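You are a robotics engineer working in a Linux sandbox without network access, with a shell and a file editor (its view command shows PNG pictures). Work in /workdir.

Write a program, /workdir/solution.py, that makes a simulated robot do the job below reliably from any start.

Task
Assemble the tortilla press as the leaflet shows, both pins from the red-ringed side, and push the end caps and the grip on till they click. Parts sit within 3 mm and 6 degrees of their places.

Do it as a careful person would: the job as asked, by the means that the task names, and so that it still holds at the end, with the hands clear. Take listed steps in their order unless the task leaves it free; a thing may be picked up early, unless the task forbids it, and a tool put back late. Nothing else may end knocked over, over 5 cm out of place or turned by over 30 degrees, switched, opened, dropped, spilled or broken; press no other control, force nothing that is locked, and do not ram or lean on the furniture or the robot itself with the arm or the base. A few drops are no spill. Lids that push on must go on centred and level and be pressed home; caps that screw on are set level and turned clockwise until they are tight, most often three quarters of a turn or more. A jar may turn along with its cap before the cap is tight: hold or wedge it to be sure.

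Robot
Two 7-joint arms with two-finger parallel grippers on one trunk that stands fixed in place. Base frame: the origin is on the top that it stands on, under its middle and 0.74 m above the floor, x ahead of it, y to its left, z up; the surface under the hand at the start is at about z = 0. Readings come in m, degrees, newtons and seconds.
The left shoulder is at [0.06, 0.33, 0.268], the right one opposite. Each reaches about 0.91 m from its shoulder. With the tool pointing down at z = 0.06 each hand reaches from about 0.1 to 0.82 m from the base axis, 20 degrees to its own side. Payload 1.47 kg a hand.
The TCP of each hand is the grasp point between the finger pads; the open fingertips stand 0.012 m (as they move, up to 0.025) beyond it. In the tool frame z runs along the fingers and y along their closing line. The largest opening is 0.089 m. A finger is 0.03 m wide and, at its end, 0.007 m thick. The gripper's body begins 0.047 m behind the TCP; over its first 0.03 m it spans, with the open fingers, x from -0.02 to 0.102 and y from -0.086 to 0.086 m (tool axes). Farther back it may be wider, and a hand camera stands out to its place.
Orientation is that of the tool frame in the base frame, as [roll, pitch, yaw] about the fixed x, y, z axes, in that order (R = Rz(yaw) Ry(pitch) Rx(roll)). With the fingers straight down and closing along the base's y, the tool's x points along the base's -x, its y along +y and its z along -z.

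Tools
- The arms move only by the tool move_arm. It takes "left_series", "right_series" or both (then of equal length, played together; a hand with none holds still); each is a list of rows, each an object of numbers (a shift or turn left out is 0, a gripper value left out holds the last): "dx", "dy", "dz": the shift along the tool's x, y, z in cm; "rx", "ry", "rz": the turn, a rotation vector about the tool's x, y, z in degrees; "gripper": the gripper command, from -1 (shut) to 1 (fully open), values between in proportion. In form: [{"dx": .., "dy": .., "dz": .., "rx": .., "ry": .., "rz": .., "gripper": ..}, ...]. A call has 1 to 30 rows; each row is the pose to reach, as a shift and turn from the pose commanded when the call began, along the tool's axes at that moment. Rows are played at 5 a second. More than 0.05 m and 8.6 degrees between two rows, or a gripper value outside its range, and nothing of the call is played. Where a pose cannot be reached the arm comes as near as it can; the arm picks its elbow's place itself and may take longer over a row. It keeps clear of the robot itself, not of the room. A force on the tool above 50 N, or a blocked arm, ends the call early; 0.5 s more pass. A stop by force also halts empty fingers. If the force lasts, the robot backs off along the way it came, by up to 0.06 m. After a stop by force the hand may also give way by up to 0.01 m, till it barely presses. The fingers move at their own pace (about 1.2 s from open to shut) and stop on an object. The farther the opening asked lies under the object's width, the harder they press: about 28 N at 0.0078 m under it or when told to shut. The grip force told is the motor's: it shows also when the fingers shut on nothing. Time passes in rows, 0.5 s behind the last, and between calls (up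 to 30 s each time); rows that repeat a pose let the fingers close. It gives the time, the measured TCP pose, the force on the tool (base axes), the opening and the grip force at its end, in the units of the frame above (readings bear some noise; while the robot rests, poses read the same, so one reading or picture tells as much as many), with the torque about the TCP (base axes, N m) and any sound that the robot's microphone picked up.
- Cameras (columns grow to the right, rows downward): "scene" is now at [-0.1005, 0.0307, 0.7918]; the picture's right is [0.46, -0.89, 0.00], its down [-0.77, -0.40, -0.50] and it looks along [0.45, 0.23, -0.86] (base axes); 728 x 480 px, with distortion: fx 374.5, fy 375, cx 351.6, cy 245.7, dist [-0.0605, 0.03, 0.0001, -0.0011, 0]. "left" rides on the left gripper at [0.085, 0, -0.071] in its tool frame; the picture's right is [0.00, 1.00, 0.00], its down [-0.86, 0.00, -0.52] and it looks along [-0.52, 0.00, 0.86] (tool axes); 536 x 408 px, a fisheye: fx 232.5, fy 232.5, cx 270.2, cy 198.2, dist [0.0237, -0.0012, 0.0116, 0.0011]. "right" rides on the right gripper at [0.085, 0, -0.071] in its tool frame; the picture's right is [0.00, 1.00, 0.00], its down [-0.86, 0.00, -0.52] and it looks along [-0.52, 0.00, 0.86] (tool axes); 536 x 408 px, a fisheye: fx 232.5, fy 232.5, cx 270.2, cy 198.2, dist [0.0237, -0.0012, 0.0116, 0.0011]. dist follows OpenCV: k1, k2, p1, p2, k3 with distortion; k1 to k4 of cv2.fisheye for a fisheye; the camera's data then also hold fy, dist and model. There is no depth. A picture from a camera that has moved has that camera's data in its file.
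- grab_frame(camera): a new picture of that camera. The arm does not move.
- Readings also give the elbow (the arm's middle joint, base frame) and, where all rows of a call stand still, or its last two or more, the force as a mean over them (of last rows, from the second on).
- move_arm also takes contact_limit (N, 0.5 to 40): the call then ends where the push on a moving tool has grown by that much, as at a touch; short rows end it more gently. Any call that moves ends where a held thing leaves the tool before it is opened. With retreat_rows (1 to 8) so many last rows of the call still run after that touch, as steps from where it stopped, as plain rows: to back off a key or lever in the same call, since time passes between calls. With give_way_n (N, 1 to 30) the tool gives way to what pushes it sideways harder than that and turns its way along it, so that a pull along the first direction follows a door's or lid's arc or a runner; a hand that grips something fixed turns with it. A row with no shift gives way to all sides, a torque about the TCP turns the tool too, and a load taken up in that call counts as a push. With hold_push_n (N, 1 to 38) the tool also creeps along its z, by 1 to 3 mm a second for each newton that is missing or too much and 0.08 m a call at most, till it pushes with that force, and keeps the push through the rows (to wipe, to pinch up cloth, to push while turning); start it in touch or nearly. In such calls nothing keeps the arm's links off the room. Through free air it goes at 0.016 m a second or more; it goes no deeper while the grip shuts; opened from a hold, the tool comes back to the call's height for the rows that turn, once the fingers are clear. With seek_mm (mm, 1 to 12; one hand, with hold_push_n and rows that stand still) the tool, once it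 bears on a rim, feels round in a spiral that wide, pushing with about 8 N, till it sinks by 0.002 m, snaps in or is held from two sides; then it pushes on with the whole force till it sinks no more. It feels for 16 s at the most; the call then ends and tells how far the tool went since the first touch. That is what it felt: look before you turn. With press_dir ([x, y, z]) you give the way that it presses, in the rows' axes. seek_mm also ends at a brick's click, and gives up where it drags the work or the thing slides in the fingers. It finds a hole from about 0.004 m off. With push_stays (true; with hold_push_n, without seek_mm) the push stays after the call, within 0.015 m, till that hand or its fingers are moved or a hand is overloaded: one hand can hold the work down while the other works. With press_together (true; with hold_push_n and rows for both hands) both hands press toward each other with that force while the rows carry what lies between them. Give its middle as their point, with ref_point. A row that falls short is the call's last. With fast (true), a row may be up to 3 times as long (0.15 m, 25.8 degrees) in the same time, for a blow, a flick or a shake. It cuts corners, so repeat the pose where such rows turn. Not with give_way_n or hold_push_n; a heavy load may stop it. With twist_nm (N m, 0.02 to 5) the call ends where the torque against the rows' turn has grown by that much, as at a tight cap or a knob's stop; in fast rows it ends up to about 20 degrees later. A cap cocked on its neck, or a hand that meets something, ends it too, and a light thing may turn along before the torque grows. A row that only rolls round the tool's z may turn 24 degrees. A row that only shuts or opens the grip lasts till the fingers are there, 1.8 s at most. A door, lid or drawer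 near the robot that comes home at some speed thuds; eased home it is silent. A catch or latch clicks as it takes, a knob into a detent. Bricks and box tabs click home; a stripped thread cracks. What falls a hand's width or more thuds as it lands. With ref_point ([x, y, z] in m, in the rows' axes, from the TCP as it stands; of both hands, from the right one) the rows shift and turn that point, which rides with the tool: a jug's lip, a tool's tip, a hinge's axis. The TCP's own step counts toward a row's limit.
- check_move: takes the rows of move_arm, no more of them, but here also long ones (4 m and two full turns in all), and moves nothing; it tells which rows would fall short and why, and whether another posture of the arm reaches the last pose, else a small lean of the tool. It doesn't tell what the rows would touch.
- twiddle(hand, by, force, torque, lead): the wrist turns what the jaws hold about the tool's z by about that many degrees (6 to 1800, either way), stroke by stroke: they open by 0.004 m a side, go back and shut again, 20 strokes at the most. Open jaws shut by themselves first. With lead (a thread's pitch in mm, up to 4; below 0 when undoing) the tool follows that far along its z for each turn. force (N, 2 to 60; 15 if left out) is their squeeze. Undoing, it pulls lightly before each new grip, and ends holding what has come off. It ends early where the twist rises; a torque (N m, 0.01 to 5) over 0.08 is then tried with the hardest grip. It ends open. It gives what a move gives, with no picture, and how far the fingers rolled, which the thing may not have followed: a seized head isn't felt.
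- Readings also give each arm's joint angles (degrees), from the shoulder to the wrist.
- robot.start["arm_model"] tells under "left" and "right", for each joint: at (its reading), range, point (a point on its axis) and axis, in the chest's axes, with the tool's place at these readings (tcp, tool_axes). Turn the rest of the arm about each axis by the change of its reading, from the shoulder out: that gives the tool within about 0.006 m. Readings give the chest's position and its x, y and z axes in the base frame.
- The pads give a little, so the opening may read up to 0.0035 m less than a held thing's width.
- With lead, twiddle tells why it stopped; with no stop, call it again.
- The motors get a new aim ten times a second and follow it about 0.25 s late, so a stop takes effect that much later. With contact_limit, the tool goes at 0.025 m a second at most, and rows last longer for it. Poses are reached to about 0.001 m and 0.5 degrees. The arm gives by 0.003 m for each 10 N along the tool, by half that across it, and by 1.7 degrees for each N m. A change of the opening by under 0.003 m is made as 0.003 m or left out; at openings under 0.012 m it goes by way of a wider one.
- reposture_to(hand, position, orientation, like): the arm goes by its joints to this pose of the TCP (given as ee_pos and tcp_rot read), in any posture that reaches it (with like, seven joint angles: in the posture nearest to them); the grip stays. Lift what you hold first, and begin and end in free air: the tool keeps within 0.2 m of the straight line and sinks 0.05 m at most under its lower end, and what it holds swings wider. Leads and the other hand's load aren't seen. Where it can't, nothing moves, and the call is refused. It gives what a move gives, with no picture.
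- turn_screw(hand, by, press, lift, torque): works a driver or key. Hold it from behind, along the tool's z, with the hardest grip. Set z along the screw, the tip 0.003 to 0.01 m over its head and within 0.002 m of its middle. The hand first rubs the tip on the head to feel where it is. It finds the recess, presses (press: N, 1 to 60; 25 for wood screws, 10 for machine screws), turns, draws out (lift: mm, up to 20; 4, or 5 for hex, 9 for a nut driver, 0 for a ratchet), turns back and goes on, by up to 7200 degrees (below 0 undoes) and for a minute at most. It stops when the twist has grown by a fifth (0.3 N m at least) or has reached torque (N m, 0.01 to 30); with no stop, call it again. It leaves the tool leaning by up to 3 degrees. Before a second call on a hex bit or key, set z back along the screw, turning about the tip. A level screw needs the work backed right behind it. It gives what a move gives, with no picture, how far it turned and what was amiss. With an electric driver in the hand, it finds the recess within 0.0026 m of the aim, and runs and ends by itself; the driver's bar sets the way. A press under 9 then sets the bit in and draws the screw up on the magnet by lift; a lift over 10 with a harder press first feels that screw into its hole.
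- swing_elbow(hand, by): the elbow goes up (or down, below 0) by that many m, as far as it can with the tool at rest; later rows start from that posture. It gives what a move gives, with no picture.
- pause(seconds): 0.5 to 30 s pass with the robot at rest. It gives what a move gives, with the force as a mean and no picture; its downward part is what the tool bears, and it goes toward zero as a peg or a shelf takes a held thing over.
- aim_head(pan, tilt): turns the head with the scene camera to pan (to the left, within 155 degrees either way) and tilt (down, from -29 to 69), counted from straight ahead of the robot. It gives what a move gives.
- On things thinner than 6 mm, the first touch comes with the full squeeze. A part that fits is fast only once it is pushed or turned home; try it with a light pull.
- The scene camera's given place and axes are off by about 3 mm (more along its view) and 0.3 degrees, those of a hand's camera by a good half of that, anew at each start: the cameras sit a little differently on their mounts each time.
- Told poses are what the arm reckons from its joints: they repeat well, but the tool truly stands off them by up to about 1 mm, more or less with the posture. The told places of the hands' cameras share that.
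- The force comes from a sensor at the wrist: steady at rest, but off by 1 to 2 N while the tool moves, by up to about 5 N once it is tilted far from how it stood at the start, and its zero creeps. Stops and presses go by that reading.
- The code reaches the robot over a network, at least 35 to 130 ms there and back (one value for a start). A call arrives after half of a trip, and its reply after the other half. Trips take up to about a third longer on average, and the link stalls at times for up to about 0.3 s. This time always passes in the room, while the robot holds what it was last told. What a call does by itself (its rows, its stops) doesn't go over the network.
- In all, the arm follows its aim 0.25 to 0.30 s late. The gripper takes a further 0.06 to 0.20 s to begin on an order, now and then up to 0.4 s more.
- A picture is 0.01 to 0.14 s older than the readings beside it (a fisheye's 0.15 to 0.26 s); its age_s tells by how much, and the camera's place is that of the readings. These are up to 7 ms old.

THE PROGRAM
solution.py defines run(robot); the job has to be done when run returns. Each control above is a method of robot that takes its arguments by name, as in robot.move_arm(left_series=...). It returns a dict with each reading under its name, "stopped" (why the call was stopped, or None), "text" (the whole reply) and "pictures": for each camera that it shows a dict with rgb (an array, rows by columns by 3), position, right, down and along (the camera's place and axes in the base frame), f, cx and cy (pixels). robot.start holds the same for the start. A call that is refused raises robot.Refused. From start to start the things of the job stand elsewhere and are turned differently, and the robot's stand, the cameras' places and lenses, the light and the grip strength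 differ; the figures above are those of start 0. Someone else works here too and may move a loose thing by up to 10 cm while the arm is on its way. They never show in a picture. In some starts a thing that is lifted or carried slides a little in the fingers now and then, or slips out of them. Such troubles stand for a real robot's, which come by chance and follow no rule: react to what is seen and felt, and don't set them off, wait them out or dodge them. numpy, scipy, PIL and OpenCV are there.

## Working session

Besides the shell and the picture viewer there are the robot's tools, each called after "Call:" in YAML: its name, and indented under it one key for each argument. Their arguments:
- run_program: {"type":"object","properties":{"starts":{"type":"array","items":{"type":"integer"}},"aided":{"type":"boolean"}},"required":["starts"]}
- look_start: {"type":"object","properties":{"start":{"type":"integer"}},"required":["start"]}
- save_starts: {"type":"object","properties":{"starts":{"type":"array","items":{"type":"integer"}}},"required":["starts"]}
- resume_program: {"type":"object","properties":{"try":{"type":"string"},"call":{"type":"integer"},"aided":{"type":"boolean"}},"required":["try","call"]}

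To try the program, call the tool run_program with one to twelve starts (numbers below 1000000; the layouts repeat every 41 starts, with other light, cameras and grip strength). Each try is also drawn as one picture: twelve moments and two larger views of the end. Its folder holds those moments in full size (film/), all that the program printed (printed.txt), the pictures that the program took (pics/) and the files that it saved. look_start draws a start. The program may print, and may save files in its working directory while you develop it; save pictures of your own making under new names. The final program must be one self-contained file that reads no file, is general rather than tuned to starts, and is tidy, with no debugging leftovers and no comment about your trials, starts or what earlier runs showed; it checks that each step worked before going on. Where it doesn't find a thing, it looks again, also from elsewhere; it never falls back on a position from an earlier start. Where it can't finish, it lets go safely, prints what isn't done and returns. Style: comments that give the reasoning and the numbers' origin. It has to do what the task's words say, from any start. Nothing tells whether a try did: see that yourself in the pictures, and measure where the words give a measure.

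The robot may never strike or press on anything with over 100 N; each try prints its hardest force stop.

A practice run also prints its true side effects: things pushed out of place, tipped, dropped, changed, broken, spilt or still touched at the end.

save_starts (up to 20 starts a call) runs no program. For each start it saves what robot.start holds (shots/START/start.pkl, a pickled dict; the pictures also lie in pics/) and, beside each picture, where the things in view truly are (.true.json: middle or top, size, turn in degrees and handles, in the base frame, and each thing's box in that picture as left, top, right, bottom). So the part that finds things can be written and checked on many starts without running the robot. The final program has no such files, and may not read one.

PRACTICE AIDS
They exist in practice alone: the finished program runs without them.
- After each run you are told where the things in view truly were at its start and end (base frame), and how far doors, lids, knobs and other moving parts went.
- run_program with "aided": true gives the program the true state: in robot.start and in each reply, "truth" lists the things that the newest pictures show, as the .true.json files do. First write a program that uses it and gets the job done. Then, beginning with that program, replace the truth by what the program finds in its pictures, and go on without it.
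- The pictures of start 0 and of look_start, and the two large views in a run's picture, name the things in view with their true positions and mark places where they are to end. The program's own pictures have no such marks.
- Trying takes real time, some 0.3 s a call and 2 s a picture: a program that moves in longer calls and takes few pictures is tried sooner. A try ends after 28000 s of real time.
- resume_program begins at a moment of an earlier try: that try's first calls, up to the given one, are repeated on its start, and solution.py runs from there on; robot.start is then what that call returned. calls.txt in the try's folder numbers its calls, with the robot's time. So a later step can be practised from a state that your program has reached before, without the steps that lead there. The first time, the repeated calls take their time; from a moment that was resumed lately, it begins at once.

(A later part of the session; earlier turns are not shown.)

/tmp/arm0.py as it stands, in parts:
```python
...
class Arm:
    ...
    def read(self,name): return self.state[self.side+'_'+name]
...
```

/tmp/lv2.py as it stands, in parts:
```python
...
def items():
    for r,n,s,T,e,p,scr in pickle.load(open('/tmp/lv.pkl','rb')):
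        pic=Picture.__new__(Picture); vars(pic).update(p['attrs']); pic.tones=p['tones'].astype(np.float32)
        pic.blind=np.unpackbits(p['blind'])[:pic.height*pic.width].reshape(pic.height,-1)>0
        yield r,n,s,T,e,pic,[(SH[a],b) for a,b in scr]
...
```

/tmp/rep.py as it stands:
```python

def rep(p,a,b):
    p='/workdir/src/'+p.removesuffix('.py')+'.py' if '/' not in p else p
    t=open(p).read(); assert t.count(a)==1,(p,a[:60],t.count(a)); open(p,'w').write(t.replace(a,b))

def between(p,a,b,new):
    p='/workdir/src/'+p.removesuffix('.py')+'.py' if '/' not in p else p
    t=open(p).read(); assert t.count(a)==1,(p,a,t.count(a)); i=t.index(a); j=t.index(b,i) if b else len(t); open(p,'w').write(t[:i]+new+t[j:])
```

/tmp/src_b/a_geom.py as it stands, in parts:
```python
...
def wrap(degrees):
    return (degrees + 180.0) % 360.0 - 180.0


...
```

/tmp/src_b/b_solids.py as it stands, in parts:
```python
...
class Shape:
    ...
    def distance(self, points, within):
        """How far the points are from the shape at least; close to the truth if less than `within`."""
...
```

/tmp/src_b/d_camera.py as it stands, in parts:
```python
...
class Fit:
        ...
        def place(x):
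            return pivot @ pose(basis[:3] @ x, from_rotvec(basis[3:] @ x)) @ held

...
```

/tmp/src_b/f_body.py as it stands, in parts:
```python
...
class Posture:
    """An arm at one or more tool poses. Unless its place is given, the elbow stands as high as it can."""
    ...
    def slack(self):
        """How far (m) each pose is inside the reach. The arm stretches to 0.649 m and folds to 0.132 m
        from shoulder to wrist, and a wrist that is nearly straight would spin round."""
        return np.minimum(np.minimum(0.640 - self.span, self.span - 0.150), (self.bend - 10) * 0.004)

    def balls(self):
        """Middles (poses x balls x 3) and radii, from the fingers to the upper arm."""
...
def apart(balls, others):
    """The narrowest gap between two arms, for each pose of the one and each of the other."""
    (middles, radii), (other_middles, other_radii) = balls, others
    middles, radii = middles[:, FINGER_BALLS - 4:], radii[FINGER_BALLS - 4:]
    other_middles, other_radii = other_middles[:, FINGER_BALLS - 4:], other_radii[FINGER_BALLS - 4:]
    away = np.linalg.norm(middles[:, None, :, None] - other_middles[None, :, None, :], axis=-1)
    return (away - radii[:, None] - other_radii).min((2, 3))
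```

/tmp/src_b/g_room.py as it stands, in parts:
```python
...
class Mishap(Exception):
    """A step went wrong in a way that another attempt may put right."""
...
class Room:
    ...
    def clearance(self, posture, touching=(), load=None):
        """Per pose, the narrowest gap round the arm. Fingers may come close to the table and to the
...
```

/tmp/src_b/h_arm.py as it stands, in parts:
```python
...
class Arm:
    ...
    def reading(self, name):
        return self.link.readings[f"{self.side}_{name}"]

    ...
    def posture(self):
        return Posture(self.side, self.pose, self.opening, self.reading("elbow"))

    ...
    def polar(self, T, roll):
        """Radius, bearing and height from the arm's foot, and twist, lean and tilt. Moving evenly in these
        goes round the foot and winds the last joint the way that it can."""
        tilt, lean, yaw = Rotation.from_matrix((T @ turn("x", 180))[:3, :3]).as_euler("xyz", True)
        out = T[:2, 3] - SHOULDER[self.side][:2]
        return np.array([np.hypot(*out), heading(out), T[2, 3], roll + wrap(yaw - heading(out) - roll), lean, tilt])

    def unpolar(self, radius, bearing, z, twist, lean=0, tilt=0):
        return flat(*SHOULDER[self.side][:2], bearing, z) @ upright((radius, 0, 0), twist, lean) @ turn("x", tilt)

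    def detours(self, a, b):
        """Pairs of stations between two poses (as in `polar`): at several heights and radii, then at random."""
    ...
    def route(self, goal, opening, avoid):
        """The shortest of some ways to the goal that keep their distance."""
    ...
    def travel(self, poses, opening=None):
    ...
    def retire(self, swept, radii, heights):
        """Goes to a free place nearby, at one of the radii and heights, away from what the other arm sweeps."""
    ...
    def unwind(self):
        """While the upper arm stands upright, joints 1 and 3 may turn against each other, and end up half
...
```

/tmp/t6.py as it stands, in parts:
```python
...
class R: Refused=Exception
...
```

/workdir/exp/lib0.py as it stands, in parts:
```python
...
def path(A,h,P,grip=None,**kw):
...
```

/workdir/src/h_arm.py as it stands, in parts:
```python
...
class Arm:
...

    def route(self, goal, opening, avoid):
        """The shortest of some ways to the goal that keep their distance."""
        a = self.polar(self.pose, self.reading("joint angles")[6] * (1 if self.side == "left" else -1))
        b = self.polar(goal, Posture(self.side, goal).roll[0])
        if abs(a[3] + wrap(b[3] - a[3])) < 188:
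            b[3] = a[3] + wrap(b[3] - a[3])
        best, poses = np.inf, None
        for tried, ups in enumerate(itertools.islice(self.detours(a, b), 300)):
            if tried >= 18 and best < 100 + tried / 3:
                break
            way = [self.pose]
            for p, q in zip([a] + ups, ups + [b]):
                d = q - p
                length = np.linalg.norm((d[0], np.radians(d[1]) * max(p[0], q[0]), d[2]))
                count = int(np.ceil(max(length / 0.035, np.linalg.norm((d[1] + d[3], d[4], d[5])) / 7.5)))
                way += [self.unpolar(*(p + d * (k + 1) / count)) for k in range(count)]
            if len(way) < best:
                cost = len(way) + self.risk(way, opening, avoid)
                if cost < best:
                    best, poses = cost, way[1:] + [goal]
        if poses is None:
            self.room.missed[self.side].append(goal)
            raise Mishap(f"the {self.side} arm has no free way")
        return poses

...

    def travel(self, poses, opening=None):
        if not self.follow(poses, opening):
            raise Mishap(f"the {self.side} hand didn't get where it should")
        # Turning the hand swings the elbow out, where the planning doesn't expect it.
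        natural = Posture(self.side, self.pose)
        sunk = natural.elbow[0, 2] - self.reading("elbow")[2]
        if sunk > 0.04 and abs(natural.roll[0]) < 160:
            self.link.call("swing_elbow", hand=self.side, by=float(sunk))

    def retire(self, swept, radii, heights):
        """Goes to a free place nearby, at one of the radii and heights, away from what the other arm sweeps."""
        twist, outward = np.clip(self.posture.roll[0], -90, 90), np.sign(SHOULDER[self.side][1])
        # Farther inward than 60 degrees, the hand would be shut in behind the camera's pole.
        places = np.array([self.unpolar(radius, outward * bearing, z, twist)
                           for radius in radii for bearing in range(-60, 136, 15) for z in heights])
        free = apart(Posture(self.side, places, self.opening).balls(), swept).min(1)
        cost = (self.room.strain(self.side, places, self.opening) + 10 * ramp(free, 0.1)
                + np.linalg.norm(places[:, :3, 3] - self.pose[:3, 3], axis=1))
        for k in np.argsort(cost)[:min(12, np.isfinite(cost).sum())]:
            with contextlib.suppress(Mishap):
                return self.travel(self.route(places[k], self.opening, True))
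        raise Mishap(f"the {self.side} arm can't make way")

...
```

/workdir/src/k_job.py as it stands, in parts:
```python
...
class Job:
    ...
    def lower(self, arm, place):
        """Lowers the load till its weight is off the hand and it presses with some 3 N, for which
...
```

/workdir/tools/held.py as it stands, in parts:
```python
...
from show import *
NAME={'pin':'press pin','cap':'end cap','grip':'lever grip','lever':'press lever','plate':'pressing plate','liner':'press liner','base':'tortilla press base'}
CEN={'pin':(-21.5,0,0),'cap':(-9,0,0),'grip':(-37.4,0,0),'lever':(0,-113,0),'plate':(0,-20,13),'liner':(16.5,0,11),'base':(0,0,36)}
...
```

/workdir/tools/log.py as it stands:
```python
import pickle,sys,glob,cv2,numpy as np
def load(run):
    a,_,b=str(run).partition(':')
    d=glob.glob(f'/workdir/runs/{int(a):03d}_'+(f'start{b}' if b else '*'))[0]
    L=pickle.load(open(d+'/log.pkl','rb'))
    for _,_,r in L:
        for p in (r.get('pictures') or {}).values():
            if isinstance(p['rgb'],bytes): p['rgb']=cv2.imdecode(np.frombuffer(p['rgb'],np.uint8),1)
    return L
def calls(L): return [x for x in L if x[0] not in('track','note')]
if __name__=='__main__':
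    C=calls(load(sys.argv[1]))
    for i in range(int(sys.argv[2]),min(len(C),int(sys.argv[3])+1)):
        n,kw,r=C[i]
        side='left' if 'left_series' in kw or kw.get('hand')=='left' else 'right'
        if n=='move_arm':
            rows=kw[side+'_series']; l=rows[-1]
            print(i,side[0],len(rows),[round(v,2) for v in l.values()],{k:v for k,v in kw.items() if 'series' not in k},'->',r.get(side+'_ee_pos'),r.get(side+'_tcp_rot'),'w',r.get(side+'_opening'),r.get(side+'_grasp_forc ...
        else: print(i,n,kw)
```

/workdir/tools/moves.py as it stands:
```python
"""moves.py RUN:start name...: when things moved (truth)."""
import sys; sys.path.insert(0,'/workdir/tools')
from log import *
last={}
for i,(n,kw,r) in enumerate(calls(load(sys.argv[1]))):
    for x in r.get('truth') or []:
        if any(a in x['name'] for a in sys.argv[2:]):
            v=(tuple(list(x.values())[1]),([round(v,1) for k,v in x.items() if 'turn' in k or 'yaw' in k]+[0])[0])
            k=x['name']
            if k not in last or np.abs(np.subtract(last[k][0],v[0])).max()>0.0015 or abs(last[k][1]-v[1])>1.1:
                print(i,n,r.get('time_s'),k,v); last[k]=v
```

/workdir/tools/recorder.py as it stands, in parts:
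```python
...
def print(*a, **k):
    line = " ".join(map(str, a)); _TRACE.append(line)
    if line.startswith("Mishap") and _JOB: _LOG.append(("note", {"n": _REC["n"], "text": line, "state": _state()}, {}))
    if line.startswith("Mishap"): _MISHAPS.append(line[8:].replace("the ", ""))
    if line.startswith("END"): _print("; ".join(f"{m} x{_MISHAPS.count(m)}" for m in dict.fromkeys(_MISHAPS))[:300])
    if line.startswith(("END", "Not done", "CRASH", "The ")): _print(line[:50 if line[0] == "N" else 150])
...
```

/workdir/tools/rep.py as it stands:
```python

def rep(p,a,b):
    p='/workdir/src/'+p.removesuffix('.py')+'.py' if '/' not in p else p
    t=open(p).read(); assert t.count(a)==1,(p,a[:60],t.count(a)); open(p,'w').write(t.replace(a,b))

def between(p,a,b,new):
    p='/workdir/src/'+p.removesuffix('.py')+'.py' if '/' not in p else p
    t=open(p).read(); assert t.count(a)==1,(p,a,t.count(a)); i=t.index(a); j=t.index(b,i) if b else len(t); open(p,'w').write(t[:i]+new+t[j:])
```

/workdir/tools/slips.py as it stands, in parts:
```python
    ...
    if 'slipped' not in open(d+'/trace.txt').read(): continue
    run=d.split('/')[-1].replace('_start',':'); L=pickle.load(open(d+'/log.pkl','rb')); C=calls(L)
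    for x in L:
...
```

```bash
cd /workdir; export OMP_NUM_THREADS=1 OPENBLAS_NUM_THREADS=1; python3 tools/moves.py 23:0 base "pressing plate" "press lever"; cut -c1-200 runs/023_start0/trace.txt | sed -n '/pick plate/,/click_cap/p'; sed -n 1,53p src/c_parts.py
```

```text
0 start 0.0 tortilla press base ((0.356, 0.252, 0.036), -88.0)
0 start 0.0 pressing plate ((0.391, 0.467, 0.013), -179.0)
0 start 0.0 press lever ((0.352, 0.607, 0.008), -90.0)
45 move_arm 92.6 pressing plate ((0.393, 0.468, 0.013), -179.0)
47 move_arm 94.9 pressing plate ((0.391, 0.467, 0.057), -179.0)
48 move_arm 98.4 pressing plate ((0.334, 0.252, 0.092), -89.0)
50 move_arm 100.9 pressing plate ((0.336, 0.252, 0.068), -89.0)
53 move_arm 105.3 pressing plate ((0.336, 0.251, 0.041), -89.0)
95 move_arm 180.8 pressing plate ((0.335, 0.245, 0.041), -92.0)
135 move_arm 249.7 press lever ((0.352, 0.606, 0.053), -90.0)
136 move_arm 253.0 press lever ((0.358, 0.251, 0.093), -89.0)
138 move_arm 255.1 press lever ((0.357, 0.253, 0.087), -88.0)
140 move_arm 257.0 press lever ((0.357, 0.251, 0.086), -88.0)
141 move_arm 259.8 press lever ((0.357, 0.252, 0.062), -88.0)
204 move_arm 372.8 tortilla press base ((0.358, 0.252, 0.036), -89.0)
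204 move_arm 372.8 pressing plate ((0.338, 0.245, 0.041), -93.0)
204 move_arm 372.8 press lever ((0.36, 0.252, 0.062), -89.0)
#41 t=81.5 pick plate left lean 0 at (391.1 447.3 0.0 | 0.0 0.0 -179.1)
   #43 track plate True 0.95/0.95/0.95 n=329 d=(-1.6 1.2 0.0 | 0.0 0.0 0.2)
   #44 t=91.4 l lim=6 F=[-0.7, -0.1, 3.2] w=0.0305 
#47 t=94.9 present left
   #49 track plate held True 0.67/0.94/0.94 n=289 d=(-0.2 0.4 -4.1 | 0.7 -0.0 0.0)
   #49 track base True 0.71/0.72/0.71 n=99 d=(0.0 0.5 -0.0 | 0.0 0.0 -0.1)
   #50 t=100.9 l lim=5 F=[-0.2, -0.2, -4.6] w=0.016 
   #51 track plate held True 0.94/0.94/0.94 n=290 d=(-0.0 0.0 -0.3 | 0.1 -0.0 -0.0)
   #51 track base True 0.66/0.64/0.65 n=110 d=(0.2 -0.2 -0.1 | 0.0 0.0 0.0)
   #52 t=102.6 l lim=5 F=[-0.2, 0.1, -4.3] w=0.016 
   #53 t=105.3 l lim=7 F=[-0.6, 0.2, -2.4] w=0.016 TOUCH
   lowered to -0.4
   #56 track base True 0.82/0.82/0.72 n=213 d=(-0.2 0.0 -0.0 | 0.0 0.0 -0.0)
   #56 track plate True 0.89/0.89/0.90 n=329 d=(0.5 1.1 -0.6 | 0.0 0.0 -0.2)
   seated plate True (0.5 1.1 -0.6 | 0.0 0.0 -0.2)
#56 t=108.0 make_reachable 
#56 t=108.0 inspect lever
   #58 search lever(466.2 606.7 8.0 | 0.0 0.0 -89.9)
#58 t=112.0 inspect grip
   #60 search grip(451.1 678.4 11.0 | 0.0 0.0 19.6)
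   hole 0.4970407
#62 t=118.0 inspect pin
   #64 search pin(519.7 -26.1 19.5 | 0.0 0.0 -96.6)
#64 t=121.4 inspect pin
   #66 search pin(577.8 -36.8 19.5 | 0.0 0.0 -96.2)
#66 t=123.3 inspect cap
   #68 search cap(396.6 -118.1 9.7 | 0.0 3.0 61.9)
   hole -0.017714024
   hole 0.79654735
#72 t=131.9 inspect cap
   #74 search cap(181.7 -42.3 9.7 | -0.0 3.0 111.1)
   hole 0.012420237
   hole 0.6767429
   seated plate True (0.5 1.1 -0.6 | 0.0 0.0 -0.2)
#78 t=139.3 pick pin right lean 0 at (519.7 -26.1 19.5 | 0.0 0.0 -96.6)
   #80 track pin True 0.81/0.86/0.86 n=62 d=(-0.9 0.9 0.0 | 0.0 0.0 -2.3)
   #81 t=148.0 r lim=6 F=[-0.2, 0.6, 0.1] w=0.0333 
#84 t=151.8 present right
   #86 track pin held True 0.91/0.91/0.90 n=49 d=(-0.1 0.1 -0.6 | 0.0 -0.1 -0.1)
   #86 track base True 0.85/0.85/0.85 n=148 d=(-1.0 -1.0 0.0 | 0.0 0.0 -0.0)
   #87 t=158.2 r lim=5 F=[-0.1, 0.1, -0.7] w=0.0192 
   #88 track pin held True 0.86/0.86/0.86 n=49 d=(0.0 0.0 -0.2 | 0.0 -0.0 0.0)
   #88 track base True 0.89/0.89/0.89 n=144 d=(0.5 0.3 0.0 | 0.0 0.0 -0.2)
   #89 t=159.9 r lim=5 F=[0.0, 0.1, -0.8] w=0.0192 
   #90 t=164.4 r lim=5 F=[0.3, -2.9, 0.7] w=0.0192 
   short by 0.3
   #93 track base True 0.81/0.82/0.82 n=260 d=(-0.6 -0.5 0.1 | 0.0 0.0 0.2)
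   #93 track pin True 0.91/0.91/0.91 n=31 d=(-0.9 -0.1 -0.2 | 0.0 0.0 0.1)
   seated pin True (-0.9 -0.1 -0.2 | 0.0 0.0 0.1)
   seated pin True (-0.9 -0.1 -0.2 | 0.0 0.0 0.1)
#93 t=167.2 pick cap left lean 24 at (389.4 -132.1 9.7 | 0.0 3.0 -117.7)
   #97 track cap True 1.00/1.00/1.00 n=41 d=(1.2 1.5 0.1 | 0.0 0.0 -0.2)
   #98 t=187.5 l lim=6 F=[-0.3, -0.1, 0.2] w=0.0345 
#101 t=191.3 present left
   #103 track cap held True 0.97/0.97/0.99 n=27 d=(-0.1 0.0 0.2 | -0.0 -0.0 0.0)
   #103 track base True 0.71/0.95/0.95 n=96 d=(2.2 0.7 -0.1 | 0.0 0.0 0.1)
   #104 t=199.6 l lim=5 F=[-0.1, -0.1, 0.6] w=0.0208 
   #105 track cap held True 0.97/0.97/0.97 n=15 d=(-0.0 0.0 -0.2 | 0.0 -0.0 0.0)
   #105 track base True 0.87/0.87/0.87 n=95 d=(-0.2 -0.3 -0.1 | 0.0 0.0 -0.1)
   #106 t=201.2 l lim=5 F=[-0.2, -0.2, 0.3] w=0.0208 
   #107 t=203.2 l lim=5 F=[0.0, -0.3, -0.5] w=0.0208 TOUCH
   short by 4.2
   #108 track pin True 0.73/0.96/0.96 n=71 d=(2.4 -0.2 -0.4 | 0.0 0.0 -0.1)
   #111 track base True 0.92/0.92/0.92 n=128 d=(-0.1 -0.1 -0.0 | 0.0 0.0 0.1)
   #111 track cap True 0.99/0.99/1.00 n=26 d=(-0.3 0.5 0.0 | 0.0 0.0 -0.1)
   seated cap True (-0.3 0.5 0.0 | 0.0 0.0 -0.1)
#111 t=206.3 click_cap pin cap


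# ----------------------------------------------------------------------------
# The parts (mm, measured by fitting these shapes to close pictures)
# The press's frame: origin on the table under the dish's middle, x to the red rings,
# y to the tall ears. Pins, caps and the grip have their x along their axis.
# ----------------------------------------------------------------------------

HINGE = (0, -115, 38)       # middle of the plate's hinge
PIVOT = (0, 115, 61)        # middle of the lever's hinge


def mouths(centre, faces, radius):
    return [e for x, side in faces for e in mark(ring("x", centre, x, radius, 16), (side, 0, 0), True)]


def base_shape():
    solids = [lathe("z", (0, 0, 0), [(15.5, 88), (25.5, 88)], "metal", 72),
              box((-22, 22), (-124.8, 124.8), (11.5, 22), "metal")]
    arc = np.radians(np.linspace(12, 348, 60))
    marks = mark(np.c_[80.2 * np.cos(arc), 80.2 * np.sin(arc), np.full(60, 25.5)], (0, 0, 1))
    for centre, inner in ((HINGE, 13), (PIVOT, 7)):
        _, y, z = centre
        solids += [lathe("x", centre, [(-22, 9.7), (-21, 10.7), (-inner - 1, 10.7), (-inner, 9.7)], "metal"),
                   lathe("x", centre, [(inner, 9.7), (inner + 1, 10.7), (19, 10.7)], "metal"),
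                   lathe("x", centre, [(19, 10.6), (21.7, 10.6), (22.7, 9.6)], "red")]
        solids += [box((s * inner, s * 22), (y - 9.7, y + 9.7), (22, z - 4.6), "metal") for s in (1, -1)]
        marks += mouths(centre, ((22.7, 1), (-22, -1), (inner, -1), (-inner, 1)), 6)
    return Shape(solids, marks, 2.0)


BASE = base_shape()
LINER = Shape([lathe("z", (0, 0, 0), [(0, 79.6), (3, 79.6)], "white", 72),
               box((70, 93), (-13, 13), (0, 3), "white"),
               box((92.3, 112.1), (-12.8, 12.8), (0, 20.5), "white")], (), 2.0)
PLATE = Shape([lathe("z", (0, 0, 0), [(0, 83.8), (4, 83.8)], "metal", 72),
               box((-7, 7), (-44.4, 59.3), (4, 25), "metal"),
               box((-11.3, 11.3), (-109, -70.2), (2.5, 14.6), "metal"),
               lathe("x", (0, -114.6, 11.5), [(-11.3, 8.6), (-10.3, 9.6), (10.3, 9.6), (11.3, 8.6)], "metal")],
              (), 2.0)
# The bar's end at the eye is the one crisp edge across the lever, so it counts three times.
LEVER = Shape([box((-5.7, 5.7), (-173.8, -5.3), (-7.5, 7.5), "metal"),
               lathe("x", (0, 0, 0), [(-5.7, 7.4), (-4.9, 8.2), (4.9, 8.2), (5.7, 7.4)], "bright"),
               lathe("y", (0, 0, 0), [(-234, 3.5), (-229.5, 5.5), (-173.8, 5.5)], "metal")],
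              mouths((0, 0, 0), ((5.7, 1), (-5.7, -1)), 5) + 2 * mark([(-5, -5.3, 7.5), (5, -5.3, 7.5)], UP), 2.0)
PIN = Shape([lathe("x", (0, 0, 0), [(0, 10), (16, 10), (17, 9)], "red"),
             lathe("x", (0, 0, 0), [(-60, 1.2), (-54, 3.7), (0, 3.7)], "bright")], (), 1.5)
CAP = Shape([lathe("x", (0, 0, 0), [(-18, 8.2), (-16, 10.2), (0, 10.2)], "black", 24, False)], (), 1.0)
GRIP = Shape([lathe("x", (0, 0, 0), [(-74.8, 7.3), (-68.5, 11.2), (0, 11.2)], "black", 24, False)], (), 1.5)

# The leaflet leans back on a stand; its origin is under its middle, with y pointing away from its face.
LEAFLET = Shape([Solid([[(x, -94, 0), (x, 96.5, 0), (x, 58, 265), (x, 54, 265)] for x in (-210, 210)], "white")],
                (), 6.0)
```

```bash
cd /workdir; export OMP_NUM_THREADS=1 OPENBLAS_NUM_THREADS=1; python3 tools/log.py 23:0 90 97; python3 - <<'E'
import sys; sys.path.insert(0,'tools')
from log import *
C=calls(load('23:0'))
for i in (89,90,91,92,94,95,96,len(C)-1):
    print(i,[(x['name'][-5:],x['centre'],x.get('yaw'),x.get('tilt')) for x in C[i][2]['truth'] if x['name'] in('pressing plate','press pin','tortilla press base')])
for r in C[95][1].get('left_series') or C[95][1].get('right_series'): print([round(v,1) for v in r.values()])
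E
```

```text
90 r 19 [6.9, 0.01, 0.02, 0.0, 0.0, 0.0] {'contact_limit': 5} -> [0.2417, 0.2088, 0.0573] [-179.6, 0.0, 91.5] w 0.0192 27.9 F [0.3, -2.9, 0.7] 164.4   
91 r 1 [0.0, 0.0, 0.0, 0.0, 0.0, 0.0, -0.25] {} -> [0.2418, 0.2104, 0.0572] [-179.5, 0.0, 91.5] w 0.0333 0.0 F [0.1, 0.1, -0.4] 165.8   
92 r 4 [0.01, -0.0, -4.5, 0.0, 0.0, 0.0] {} -> [0.2422, 0.2099, 0.1024] [-179.5, 0.0, 91.5] w 0.0333 0.0 F [-0.3, 0.2, -0.1] 167.2   
93 grab_frame {'camera': 'right'}
94 r 28 [-67.08, 2.45, -17.77, -0.31, 0.39, 103.17] {} -> [0.2843, -0.4603, 0.2788] [-180.0, -0.1, -11.7] w 0.0333 0.1 F [0.3, 0.0, -0.7] 174.1   
95 l 30 [-47.36, -21.62, -0.81, 0.24, 0.4, 170.56, -0.23] {} -> [0.3087, 0.1303, 0.0815] [-179.7, 0.0, -80.6] w 0.0345 0.1 F [-0.3, 0.1, 0.5] 180.8   
96 l 13 [26.4, -4.17, -0.22, 8.7, -26.03, 36.39, -0.23] {} -> [0.3936, -0.1229, 0.0837] [179.9, 26.9, -117.6] w 0.0345 0.0 F [-0.5, -0.2, 0.1] 184.0   
97 grab_frame {'camera': 'left'}
89 [(' base', [0.356, 0.252, 0.036], -88.0, 0), ('plate', [0.337, 0.251, 0.041], -89.0, 0), ('s pin', [0.243, 0.18, 0.039], 10.0, 92), ('s pin', [0.583, -0.016, 0.02], 170.0, 90)]
90 [(' base', [0.356, 0.252, 0.036], -88.0, 0), ('plate', [0.336, 0.251, 0.041], -89.0, 0), ('s pin', [0.241, 0.248, 0.039], 7.0, 91), ('s pin', [0.583, -0.016, 0.02], 170.0, 90)]
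91 [(' base', [0.356, 0.252, 0.036], -88.0, 0), ('plate', [0.336, 0.251, 0.041], -89.0, 0), ('s pin', [0.241, 0.248, 0.039], 1.0, 90), ('s pin', [0.583, -0.016, 0.02], 170.0, 90)]
92 [(' base', [0.356, 0.252, 0.036], -88.0, 0), ('plate', [0.336, 0.251, 0.041], -89.0, 0), ('s pin', [0.241, 0.248, 0.039], 1.0, 90), ('s pin', [0.583, -0.016, 0.02], 170.0, 90)]
94 [(' base', [0.356, 0.252, 0.036], -88.0, 0), ('plate', [0.336, 0.251, 0.041], -89.0, 0), ('s pin', [0.241, 0.248, 0.039], 1.0, 90), ('s pin', [0.583, -0.016, 0.02], 170.0, 90)]
95 [(' base', [0.356, 0.252, 0.036], -88.0, 0), ('plate', [0.335, 0.245, 0.041], -92.0, 0), ('s pin', [0.24, 0.248, 0.039], 1.0, 90), ('s pin', [0.583, -0.016, 0.02], 170.0, 90)]
96 [(' base', [0.356, 0.252, 0.036], -88.0, 0), ('plate', [0.335, 0.245, 0.041], -92.0, 0), ('s pin', [0.24, 0.248, 0.039], 1.0, 90), ('s pin', [0.583, -0.016, 0.02], 170.0, 90)]
210 [(' base', [0.358, 0.252, 0.036], -89.0, 0), ('plate', [0.338, 0.245, 0.041], -93.0, 0), ('s pin', [0.243, 0.248, 0.039], 0.0, 90), ('s pin', [0.473, 0.253, 0.061], -179.0, 90)]
[-1.6, -2.7, 0.0, -0.0, 0.0, -0.0, -0.2]
[-3.2, -5.4, 0.0, -0.0, 0.1, -0.0, -0.2]
[-4.8, -8.2, 0.0, -0.0, 0.1, -0.0, -0.2]
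[-6.4, -10.9, 0.1, -0.0, 0.1, -0.0, -0.2]
[-8.0, -13.6, 0.1, -0.0, 0.1, -0.0, -0.2]
[-9.6, -16.3, 0.1, -0.0, 0.2, -0.0, -0.2]
[-11.2, -19.1, 0.1, -0.0, 0.2, -0.0, -0.2]
[-12.7, -18.2, 0.1, 0.0, 0.2, 7.4, -0.2]
[-14.2, -17.5, 0.0, 0.0, 0.2, 14.8, -0.2]
[-15.7, -16.9, -0.0, 0.0, 0.3, 22.2, -0.2]
[-17.3, -16.3, -0.1, 0.0, 0.3, 29.7, -0.2]
[-18.9, -15.8, -0.1, 0.0, 0.3, 37.1, -0.2]
[-20.5, -15.4, -0.1, 0.0, 0.3, 44.5, -0.2]
[-22.2, -15.1, -0.2, 0.0, 0.3, 51.9, -0.2]
[-23.8, -14.8, -0.2, 0.0, 0.3, 59.3, -0.2]
[-25.5, -14.7, -0.3, 0.0, 0.4, 66.7, -0.2]
[-27.2, -14.6, -0.3, 0.0, 0.4, 74.2, -0.2]
[-28.8, -14.7, -0.4, 0.1, 0.4, 81.6, -0.2]
[-30.5, -14.8, -0.4, 0.1, 0.4, 89.0, -0.2]
[-32.2, -15.0, -0.4, 0.1, 0.4, 96.4, -0.2]
[-33.8, -15.3, -0.5, 0.1, 0.4, 103.8, -0.2]
[-35.5, -15.7, -0.5, 0.1, 0.4, 111.2, -0.2]
[-37.1, -16.1, -0.5, 0.1, 0.4, 118.6, -0.2]
[-38.6, -16.7, -0.6, 0.1, 0.4, 126.1, -0.2]
[-40.2, -17.3, -0.6, 0.1, 0.4, 133.5, -0.2]
[-41.7, -18.0, -0.7, 0.2, 0.4, 140.9, -0.2]
[-43.2, -18.8, -0.7, 0.2, 0.4, 148.3, -0.2]
[-44.6, -19.7, -0.7, 0.2, 0.4, 155.7, -0.2]
[-46.0, -20.6, -0.8, 0.2, 0.4, 163.1, -0.2]
[-47.4, -21.6, -0.8, 0.2, 0.4, 170.6, -0.2]
```

```bash
cd /workdir; export OMP_NUM_THREADS=1 OPENBLAS_NUM_THREADS=1; cat > tools/score.py <<'E'
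"""score.py RUN...: end state (mm, deg) of aided runs in the press's frame, less the nominal place."""
import sys,glob,pickle,numpy as np
NOM={'press liner':[(16.5,0,35)],'pressing plate':[(0,-20,41)],'press lever':[(0,2,62)],'lever grip':[(0,-97,62)],
 'press pin':[(1,-115,38.5),(1,115,61.5)],'end cap':[(-32.5,-115,38.5),(-32.5,115,61.5)]}
for run in sys.argv[1:]:
  for d in sorted(glob.glob(f'/workdir/runs/{int(run):03d}_*')):
    try: L=pickle.load(open(d+'/log.pkl','rb'))
    except Exception: continue
    seen={}
    for _,_,r in L:
        by={}
        for x in r.get('truth') or []: by.setdefault(x['name'],[]).append(x)
        seen.update(by)
    if 'tortilla press base' not in seen: continue
    b=seen['tortilla press base'][0]; a=np.radians(b['yaw']); R=np.array([[np.cos(a),-np.sin(a),0],[np.sin(a),np.cos(a),0],[0,0,1]])
    out=[];worst=0
    for n,noms in NOM.items():
        for x in seen.get(n,[]):
            p=R.T@(np.array(x['centre'])-[*b['centre'][:2],0])*1000
            e=min((p-np.array(q) for q in noms),key=np.linalg.norm)
            if n in('press pin','end cap'): out.append(f"{n[-3:]} {e[0]:.0f}"+("" if np.linalg.norm(e[1:])<3 else " OFF"))
            else: out.append(f"{n.split()[-1]}({e[0]:.1f} {e[1]:.1f} {e[2]:.0f}|{(x['yaw']-b['yaw']+180)%360-180:.0f})")
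            worst=max(worst,np.linalg.norm(e))
    print(d.split('/')[-1].replace('start',''),' '.join(out) if worst<30 else 'UNFINISHED', '  <<<' if worst>3 else '')
E
python3 tools/score.py 21 23
```

```text
021_29 liner(-0.5 0.6 0|0) plate(0.7 0.0 0|0) lever(-1.0 -1.0 0|0) grip(-0.6 -1.1 0|0) pin 1 pin 0 cap 1 cap 1 
021_30 UNFINISHED   <<<
021_31 liner(1.2 -0.8 0|0) plate(0.4 -0.2 0|0) lever(0.7 -0.1 0|0) grip(0.3 -0.4 0|0) pin 1 pin -0 cap 0 cap 0 
021_32 liner(-1.5 0.0 0|0) plate(0.4 -0.0 0|0) lever(-1.1 -0.1 0|0) grip(-1.2 -0.3 0|0) pin 0 pin -1 cap -1 cap 0 
021_33 UNFINISHED   <<<
021_34 liner(-0.5 -0.3 0|0) plate(-0.3 0.0 0|0) lever(1.0 -0.0 0|0) grip(1.3 -0.0 0|0) pin 1 pin 1 cap 1 cap 0 
021_35 liner(-0.5 -0.2 0|1) plate(-0.9 -1.1 0|0) lever(-0.1 -0.0 0|1) grip(1.1 -0.1 0|1) pin 0 pin -0 cap -1 cap 1 
021_36 liner(-1.5 -0.0 0|0) plate(-0.0 -0.0 0|0) lever(-1.0 0.0 0|0) grip(-1.0 -0.0 0|0) pin -0 pin -1 cap -1 cap -1 
021_37 UNFINISHED   <<<
021_38 liner(-0.4 -0.9 0|0) plate(-0.6 -0.1 0|0) lever(0.9 -0.9 0|1) grip(1.8 -1.1 0|1) pin -0 pin 1 cap -1 cap 1 
021_39 UNFINISHED   <<<
021_40 liner(-0.5 -1.3 0|-1) plate(-0.3 0.0 0|0) lever(1.0 -0.0 0|0) grip(0.3 -0.0 0|0) pin -0 pin 2 cap 2 cap -1 
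023_0 liner(0.5 -0.3 0|1) plate(6.6 -0.1 0|-4) lever(1.0 -1.0 0|1) grip(1.3 -1.0 0|1) pin 1 pin 0 cap 1 cap -1   <<<
023_11 liner(-1.2 -0.5 0|0) plate(0.4 -0.6 0|-1) lever(0.2 -1.0 0|0) grip(0.8 -1.7 0|0) pin 0 pin 2 cap -0 cap 2 
023_17 liner(-0.3 -1.3 0|0) plate(-0.0 -0.5 0|-1) lever(0.7 -1.3 0|0) grip(0.8 -0.7 0|0) pin 2 pin -0 cap 0 cap 0 
023_20 liner(1.5 -0.2 0|1) plate(0.9 0.3 0|-1) lever(0.3 -0.6 0|0) grip(-0.6 -1.2 0|0) pin -0 pin 0 cap 1 cap 0 
023_21 liner(-1.6 0.2 0|-1) plate(-0.7 0.2 0|-1) lever(-0.6 0.1 0|0) grip(-1.3 0.1 0|0) pin -1 pin 1 cap 0 cap -1 
023_25 liner(-0.2 0.1 0|-1) plate(-0.0 -0.5 0|-1) lever(0.0 -0.6 0|0) grip(-0.6 -0.6 0|0) pin -1 pin 1 cap -1 cap 1 
023_27 UNFINISHED   <<<
023_30 liner(-0.9 -0.3 0|1) plate(0.3 -0.5 0|0) lever(0.7 -1.3 0|0) grip(1.1 -0.6 0|0) pin 1 pin 2 cap 2 cap 1 
023_33 liner(-1.4 0.2 0|0) plate(-0.5 -0.1 0|0) lever(0.2 -0.0 0|1) grip(1.2 0.1 0|1) pin 1 pin -0 cap -1 cap 0 
023_37 liner(-1.5 0.2 0|0) plate(1.0 -0.1 0|0) lever(0.1 -0.0 0|1) grip(0.9 -0.2 0|1) pin -1 pin 1 cap -1 cap 0 
023_39 liner(0.1 0.8 0|1) plate(1.0 -0.2 0|1) lever(1.4 -1.6 0|1) grip(3.5 -0.9 0|1) pin 2 pin -0 cap 2 cap -0   <<<
023_4 liner(-1.0 -0.0 0|0) plate(-0.1 0.4 0|0) lever(0.3 -1.0 0|0) grip(0.5 -1.5 0|0) pin 2 pin -1 cap 1 cap -0 
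```

```bash
cd /workdir; export OMP_NUM_THREADS=1 OPENBLAS_NUM_THREADS=1; python3 - <<'E'
exec(open('/workdir/tools/rep.py').read())
between('h_arm','    def route(self, goal, opening, avoid):','    def travel(self',
'''    def route(self, goal, openings, avoid):
        """The shortest of some ways to the goal that keep their distance. They are checked every half row."""
        a = self.polar(self.pose, self.reading("joint angles")[6] * (1 if self.side == "left" else -1))
        b = self.polar(goal, Posture(self.side, goal).roll[0])
        if abs(a[3] + wrap(b[3] - a[3])) < 188:
            b[3] = a[3] + wrap(b[3] - a[3])
        best, poses = np.inf, None
        for tried, ups in enumerate(itertools.islice(self.detours(a, b), 300)):
            if tried >= 18 and best < 100 + tried / 3:
                break
            way = [self.pose]
            for p, q in zip([a] + ups, ups + [b]):
                d = q - p
                length = np.linalg.norm((d[0], np.radians(d[1]) * max(p[0], q[0]), d[2]))
                count = 2 * int(np.ceil(max(length / 0.035, np.linalg.norm((d[1] + d[3], d[4], d[5])) / 7.5)))
                way += [self.unpolar(*(p + d * (k + 1) / count)) for k in range(count)]
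            if len(way) / 2 < best:
                cost = len(way) / 2 + self.risk(way, openings, avoid)
                if cost < best:
                    best, poses = cost, way[2::2] + [goal]
        if poses is None:
            self.room.missed[self.side].append(goal)
            raise Mishap(f"the {self.side} arm has no free way")
        return poses

    def risk(self, way, openings, avoid):
        """A way should keep 25 mm off everything and 10 mm inside the reach, except near its ends."""
        postures = [Posture(self.side, way, opening) for opening in openings]
        free = np.min([self.room.clearance(posture, load=self.load) for posture in postures], 0)
        if avoid:
            free = np.minimum(free, apart(postures[-1].balls(), self.other.posture.balls())[:, 0] - 0.02)
        risk, grown = 0, 0.005 * np.arange(len(way))
        for margin, wanted in ((free, 0.025), (postures[0].slack(), 0.01)):
            eased = np.minimum(margin[0] + grown, margin[-1] + grown[::-1])
            if (margin < np.minimum(eased - 0.012, 0.002)).any():
                return np.inf
            lacking = np.maximum(np.minimum(eased, wanted) - margin, 0)
            risk += 2500 * lacking.max() + 50 * lacking.sum()
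        return risk

    def go(self, goal, opening=None, then=()):
        """Through free air to the goal. The other arm steps aside, also for the poses to come."""
        with contextlib.suppress(Mishap):
            self.unwind()
        # The fingers move on the way: open, they reach wider, and half shut, they reach lower.
        least, most = sorted((self.opening, opening or self.opening))
        poses = self.route(goal, np.linspace(least, most, 1 + round((most - least) / 0.025)), self.other.gripping)
        swept = Posture(self.side, poses[::2] + [goal] + list(then), most).balls()
        if not self.other.gripping and apart(swept, self.other.posture.balls()).min() < 0.05:
            self.other.retire(swept, (0.26, 0.36), (0.16, 0.28))
        self.travel(poses, opening)

''')
rep('h_arm','self.route(places[k], self.opening, True)','self.route(places[k], [self.opening], True)')
E
grep -n "\.route(\|\.risk(" src/* tools/*.py; sed -n 1,116p src/b_solids.py | grep -n "def distance" -A22
```

```text
src/h_arm.py:159:                cost = len(way) / 2 + self.risk(way, openings, avoid)
src/h_arm.py:188:        poses = self.route(goal, np.linspace(least, most, 1 + round((most - least) / 0.025)), self.other.gripping)
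src/h_arm.py:214:                return self.travel(self.route(places[k], [self.opening], True))
tools/why.py:19:try: arm.route(f['goal'],f['opening'],f['avoid'])
85:    def distance(self, points, within):
86-        """How far the points are from the shape at least; close to the truth if less than `within`."""
87-        result = np.linalg.norm(points - np.clip(points, self.low, self.high), axis=-1)
88-        near = result < within
89-        if near.any():
90-            faces = np.min([(points[near] @ s.normals.T - s.offsets).max(1) for s in self.solids], 0)
91-            result[near] = np.where(faces < 0, faces, np.maximum(faces, result[near]))
92-        return result
93-
94-    def hides(self, eye, points, skin=0.2 * MM):
95-        """Which points the shape hides from the eye (all in the shape's frame)."""
96-        hidden = np.zeros(len(points), bool)
97-        rays = points - eye
98-        for solid in self.solids:
99-            share = np.clip(rays @ (solid.middle - eye) / np.sum(rays * rays, 1), 0, 1)
100-            near = np.flatnonzero(np.linalg.norm(eye + share[:, None] * rays - solid.middle, axis=1) < solid.radius)
101-            if len(near):
102-                slope = rays[near] @ solid.normals.T
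103-                room = solid.offsets - skin - solid.normals @ eye
104-                cross = room / np.where(np.abs(slope) < 1e-12, 1e-12, slope)
105-                enter = np.where(slope < 0, cross, 0).max(1)
106-                leave = np.where(slope >= 0, cross, 1).min(1)
107-                hidden[near[enter < np.minimum(leave, 1)]] = True
```

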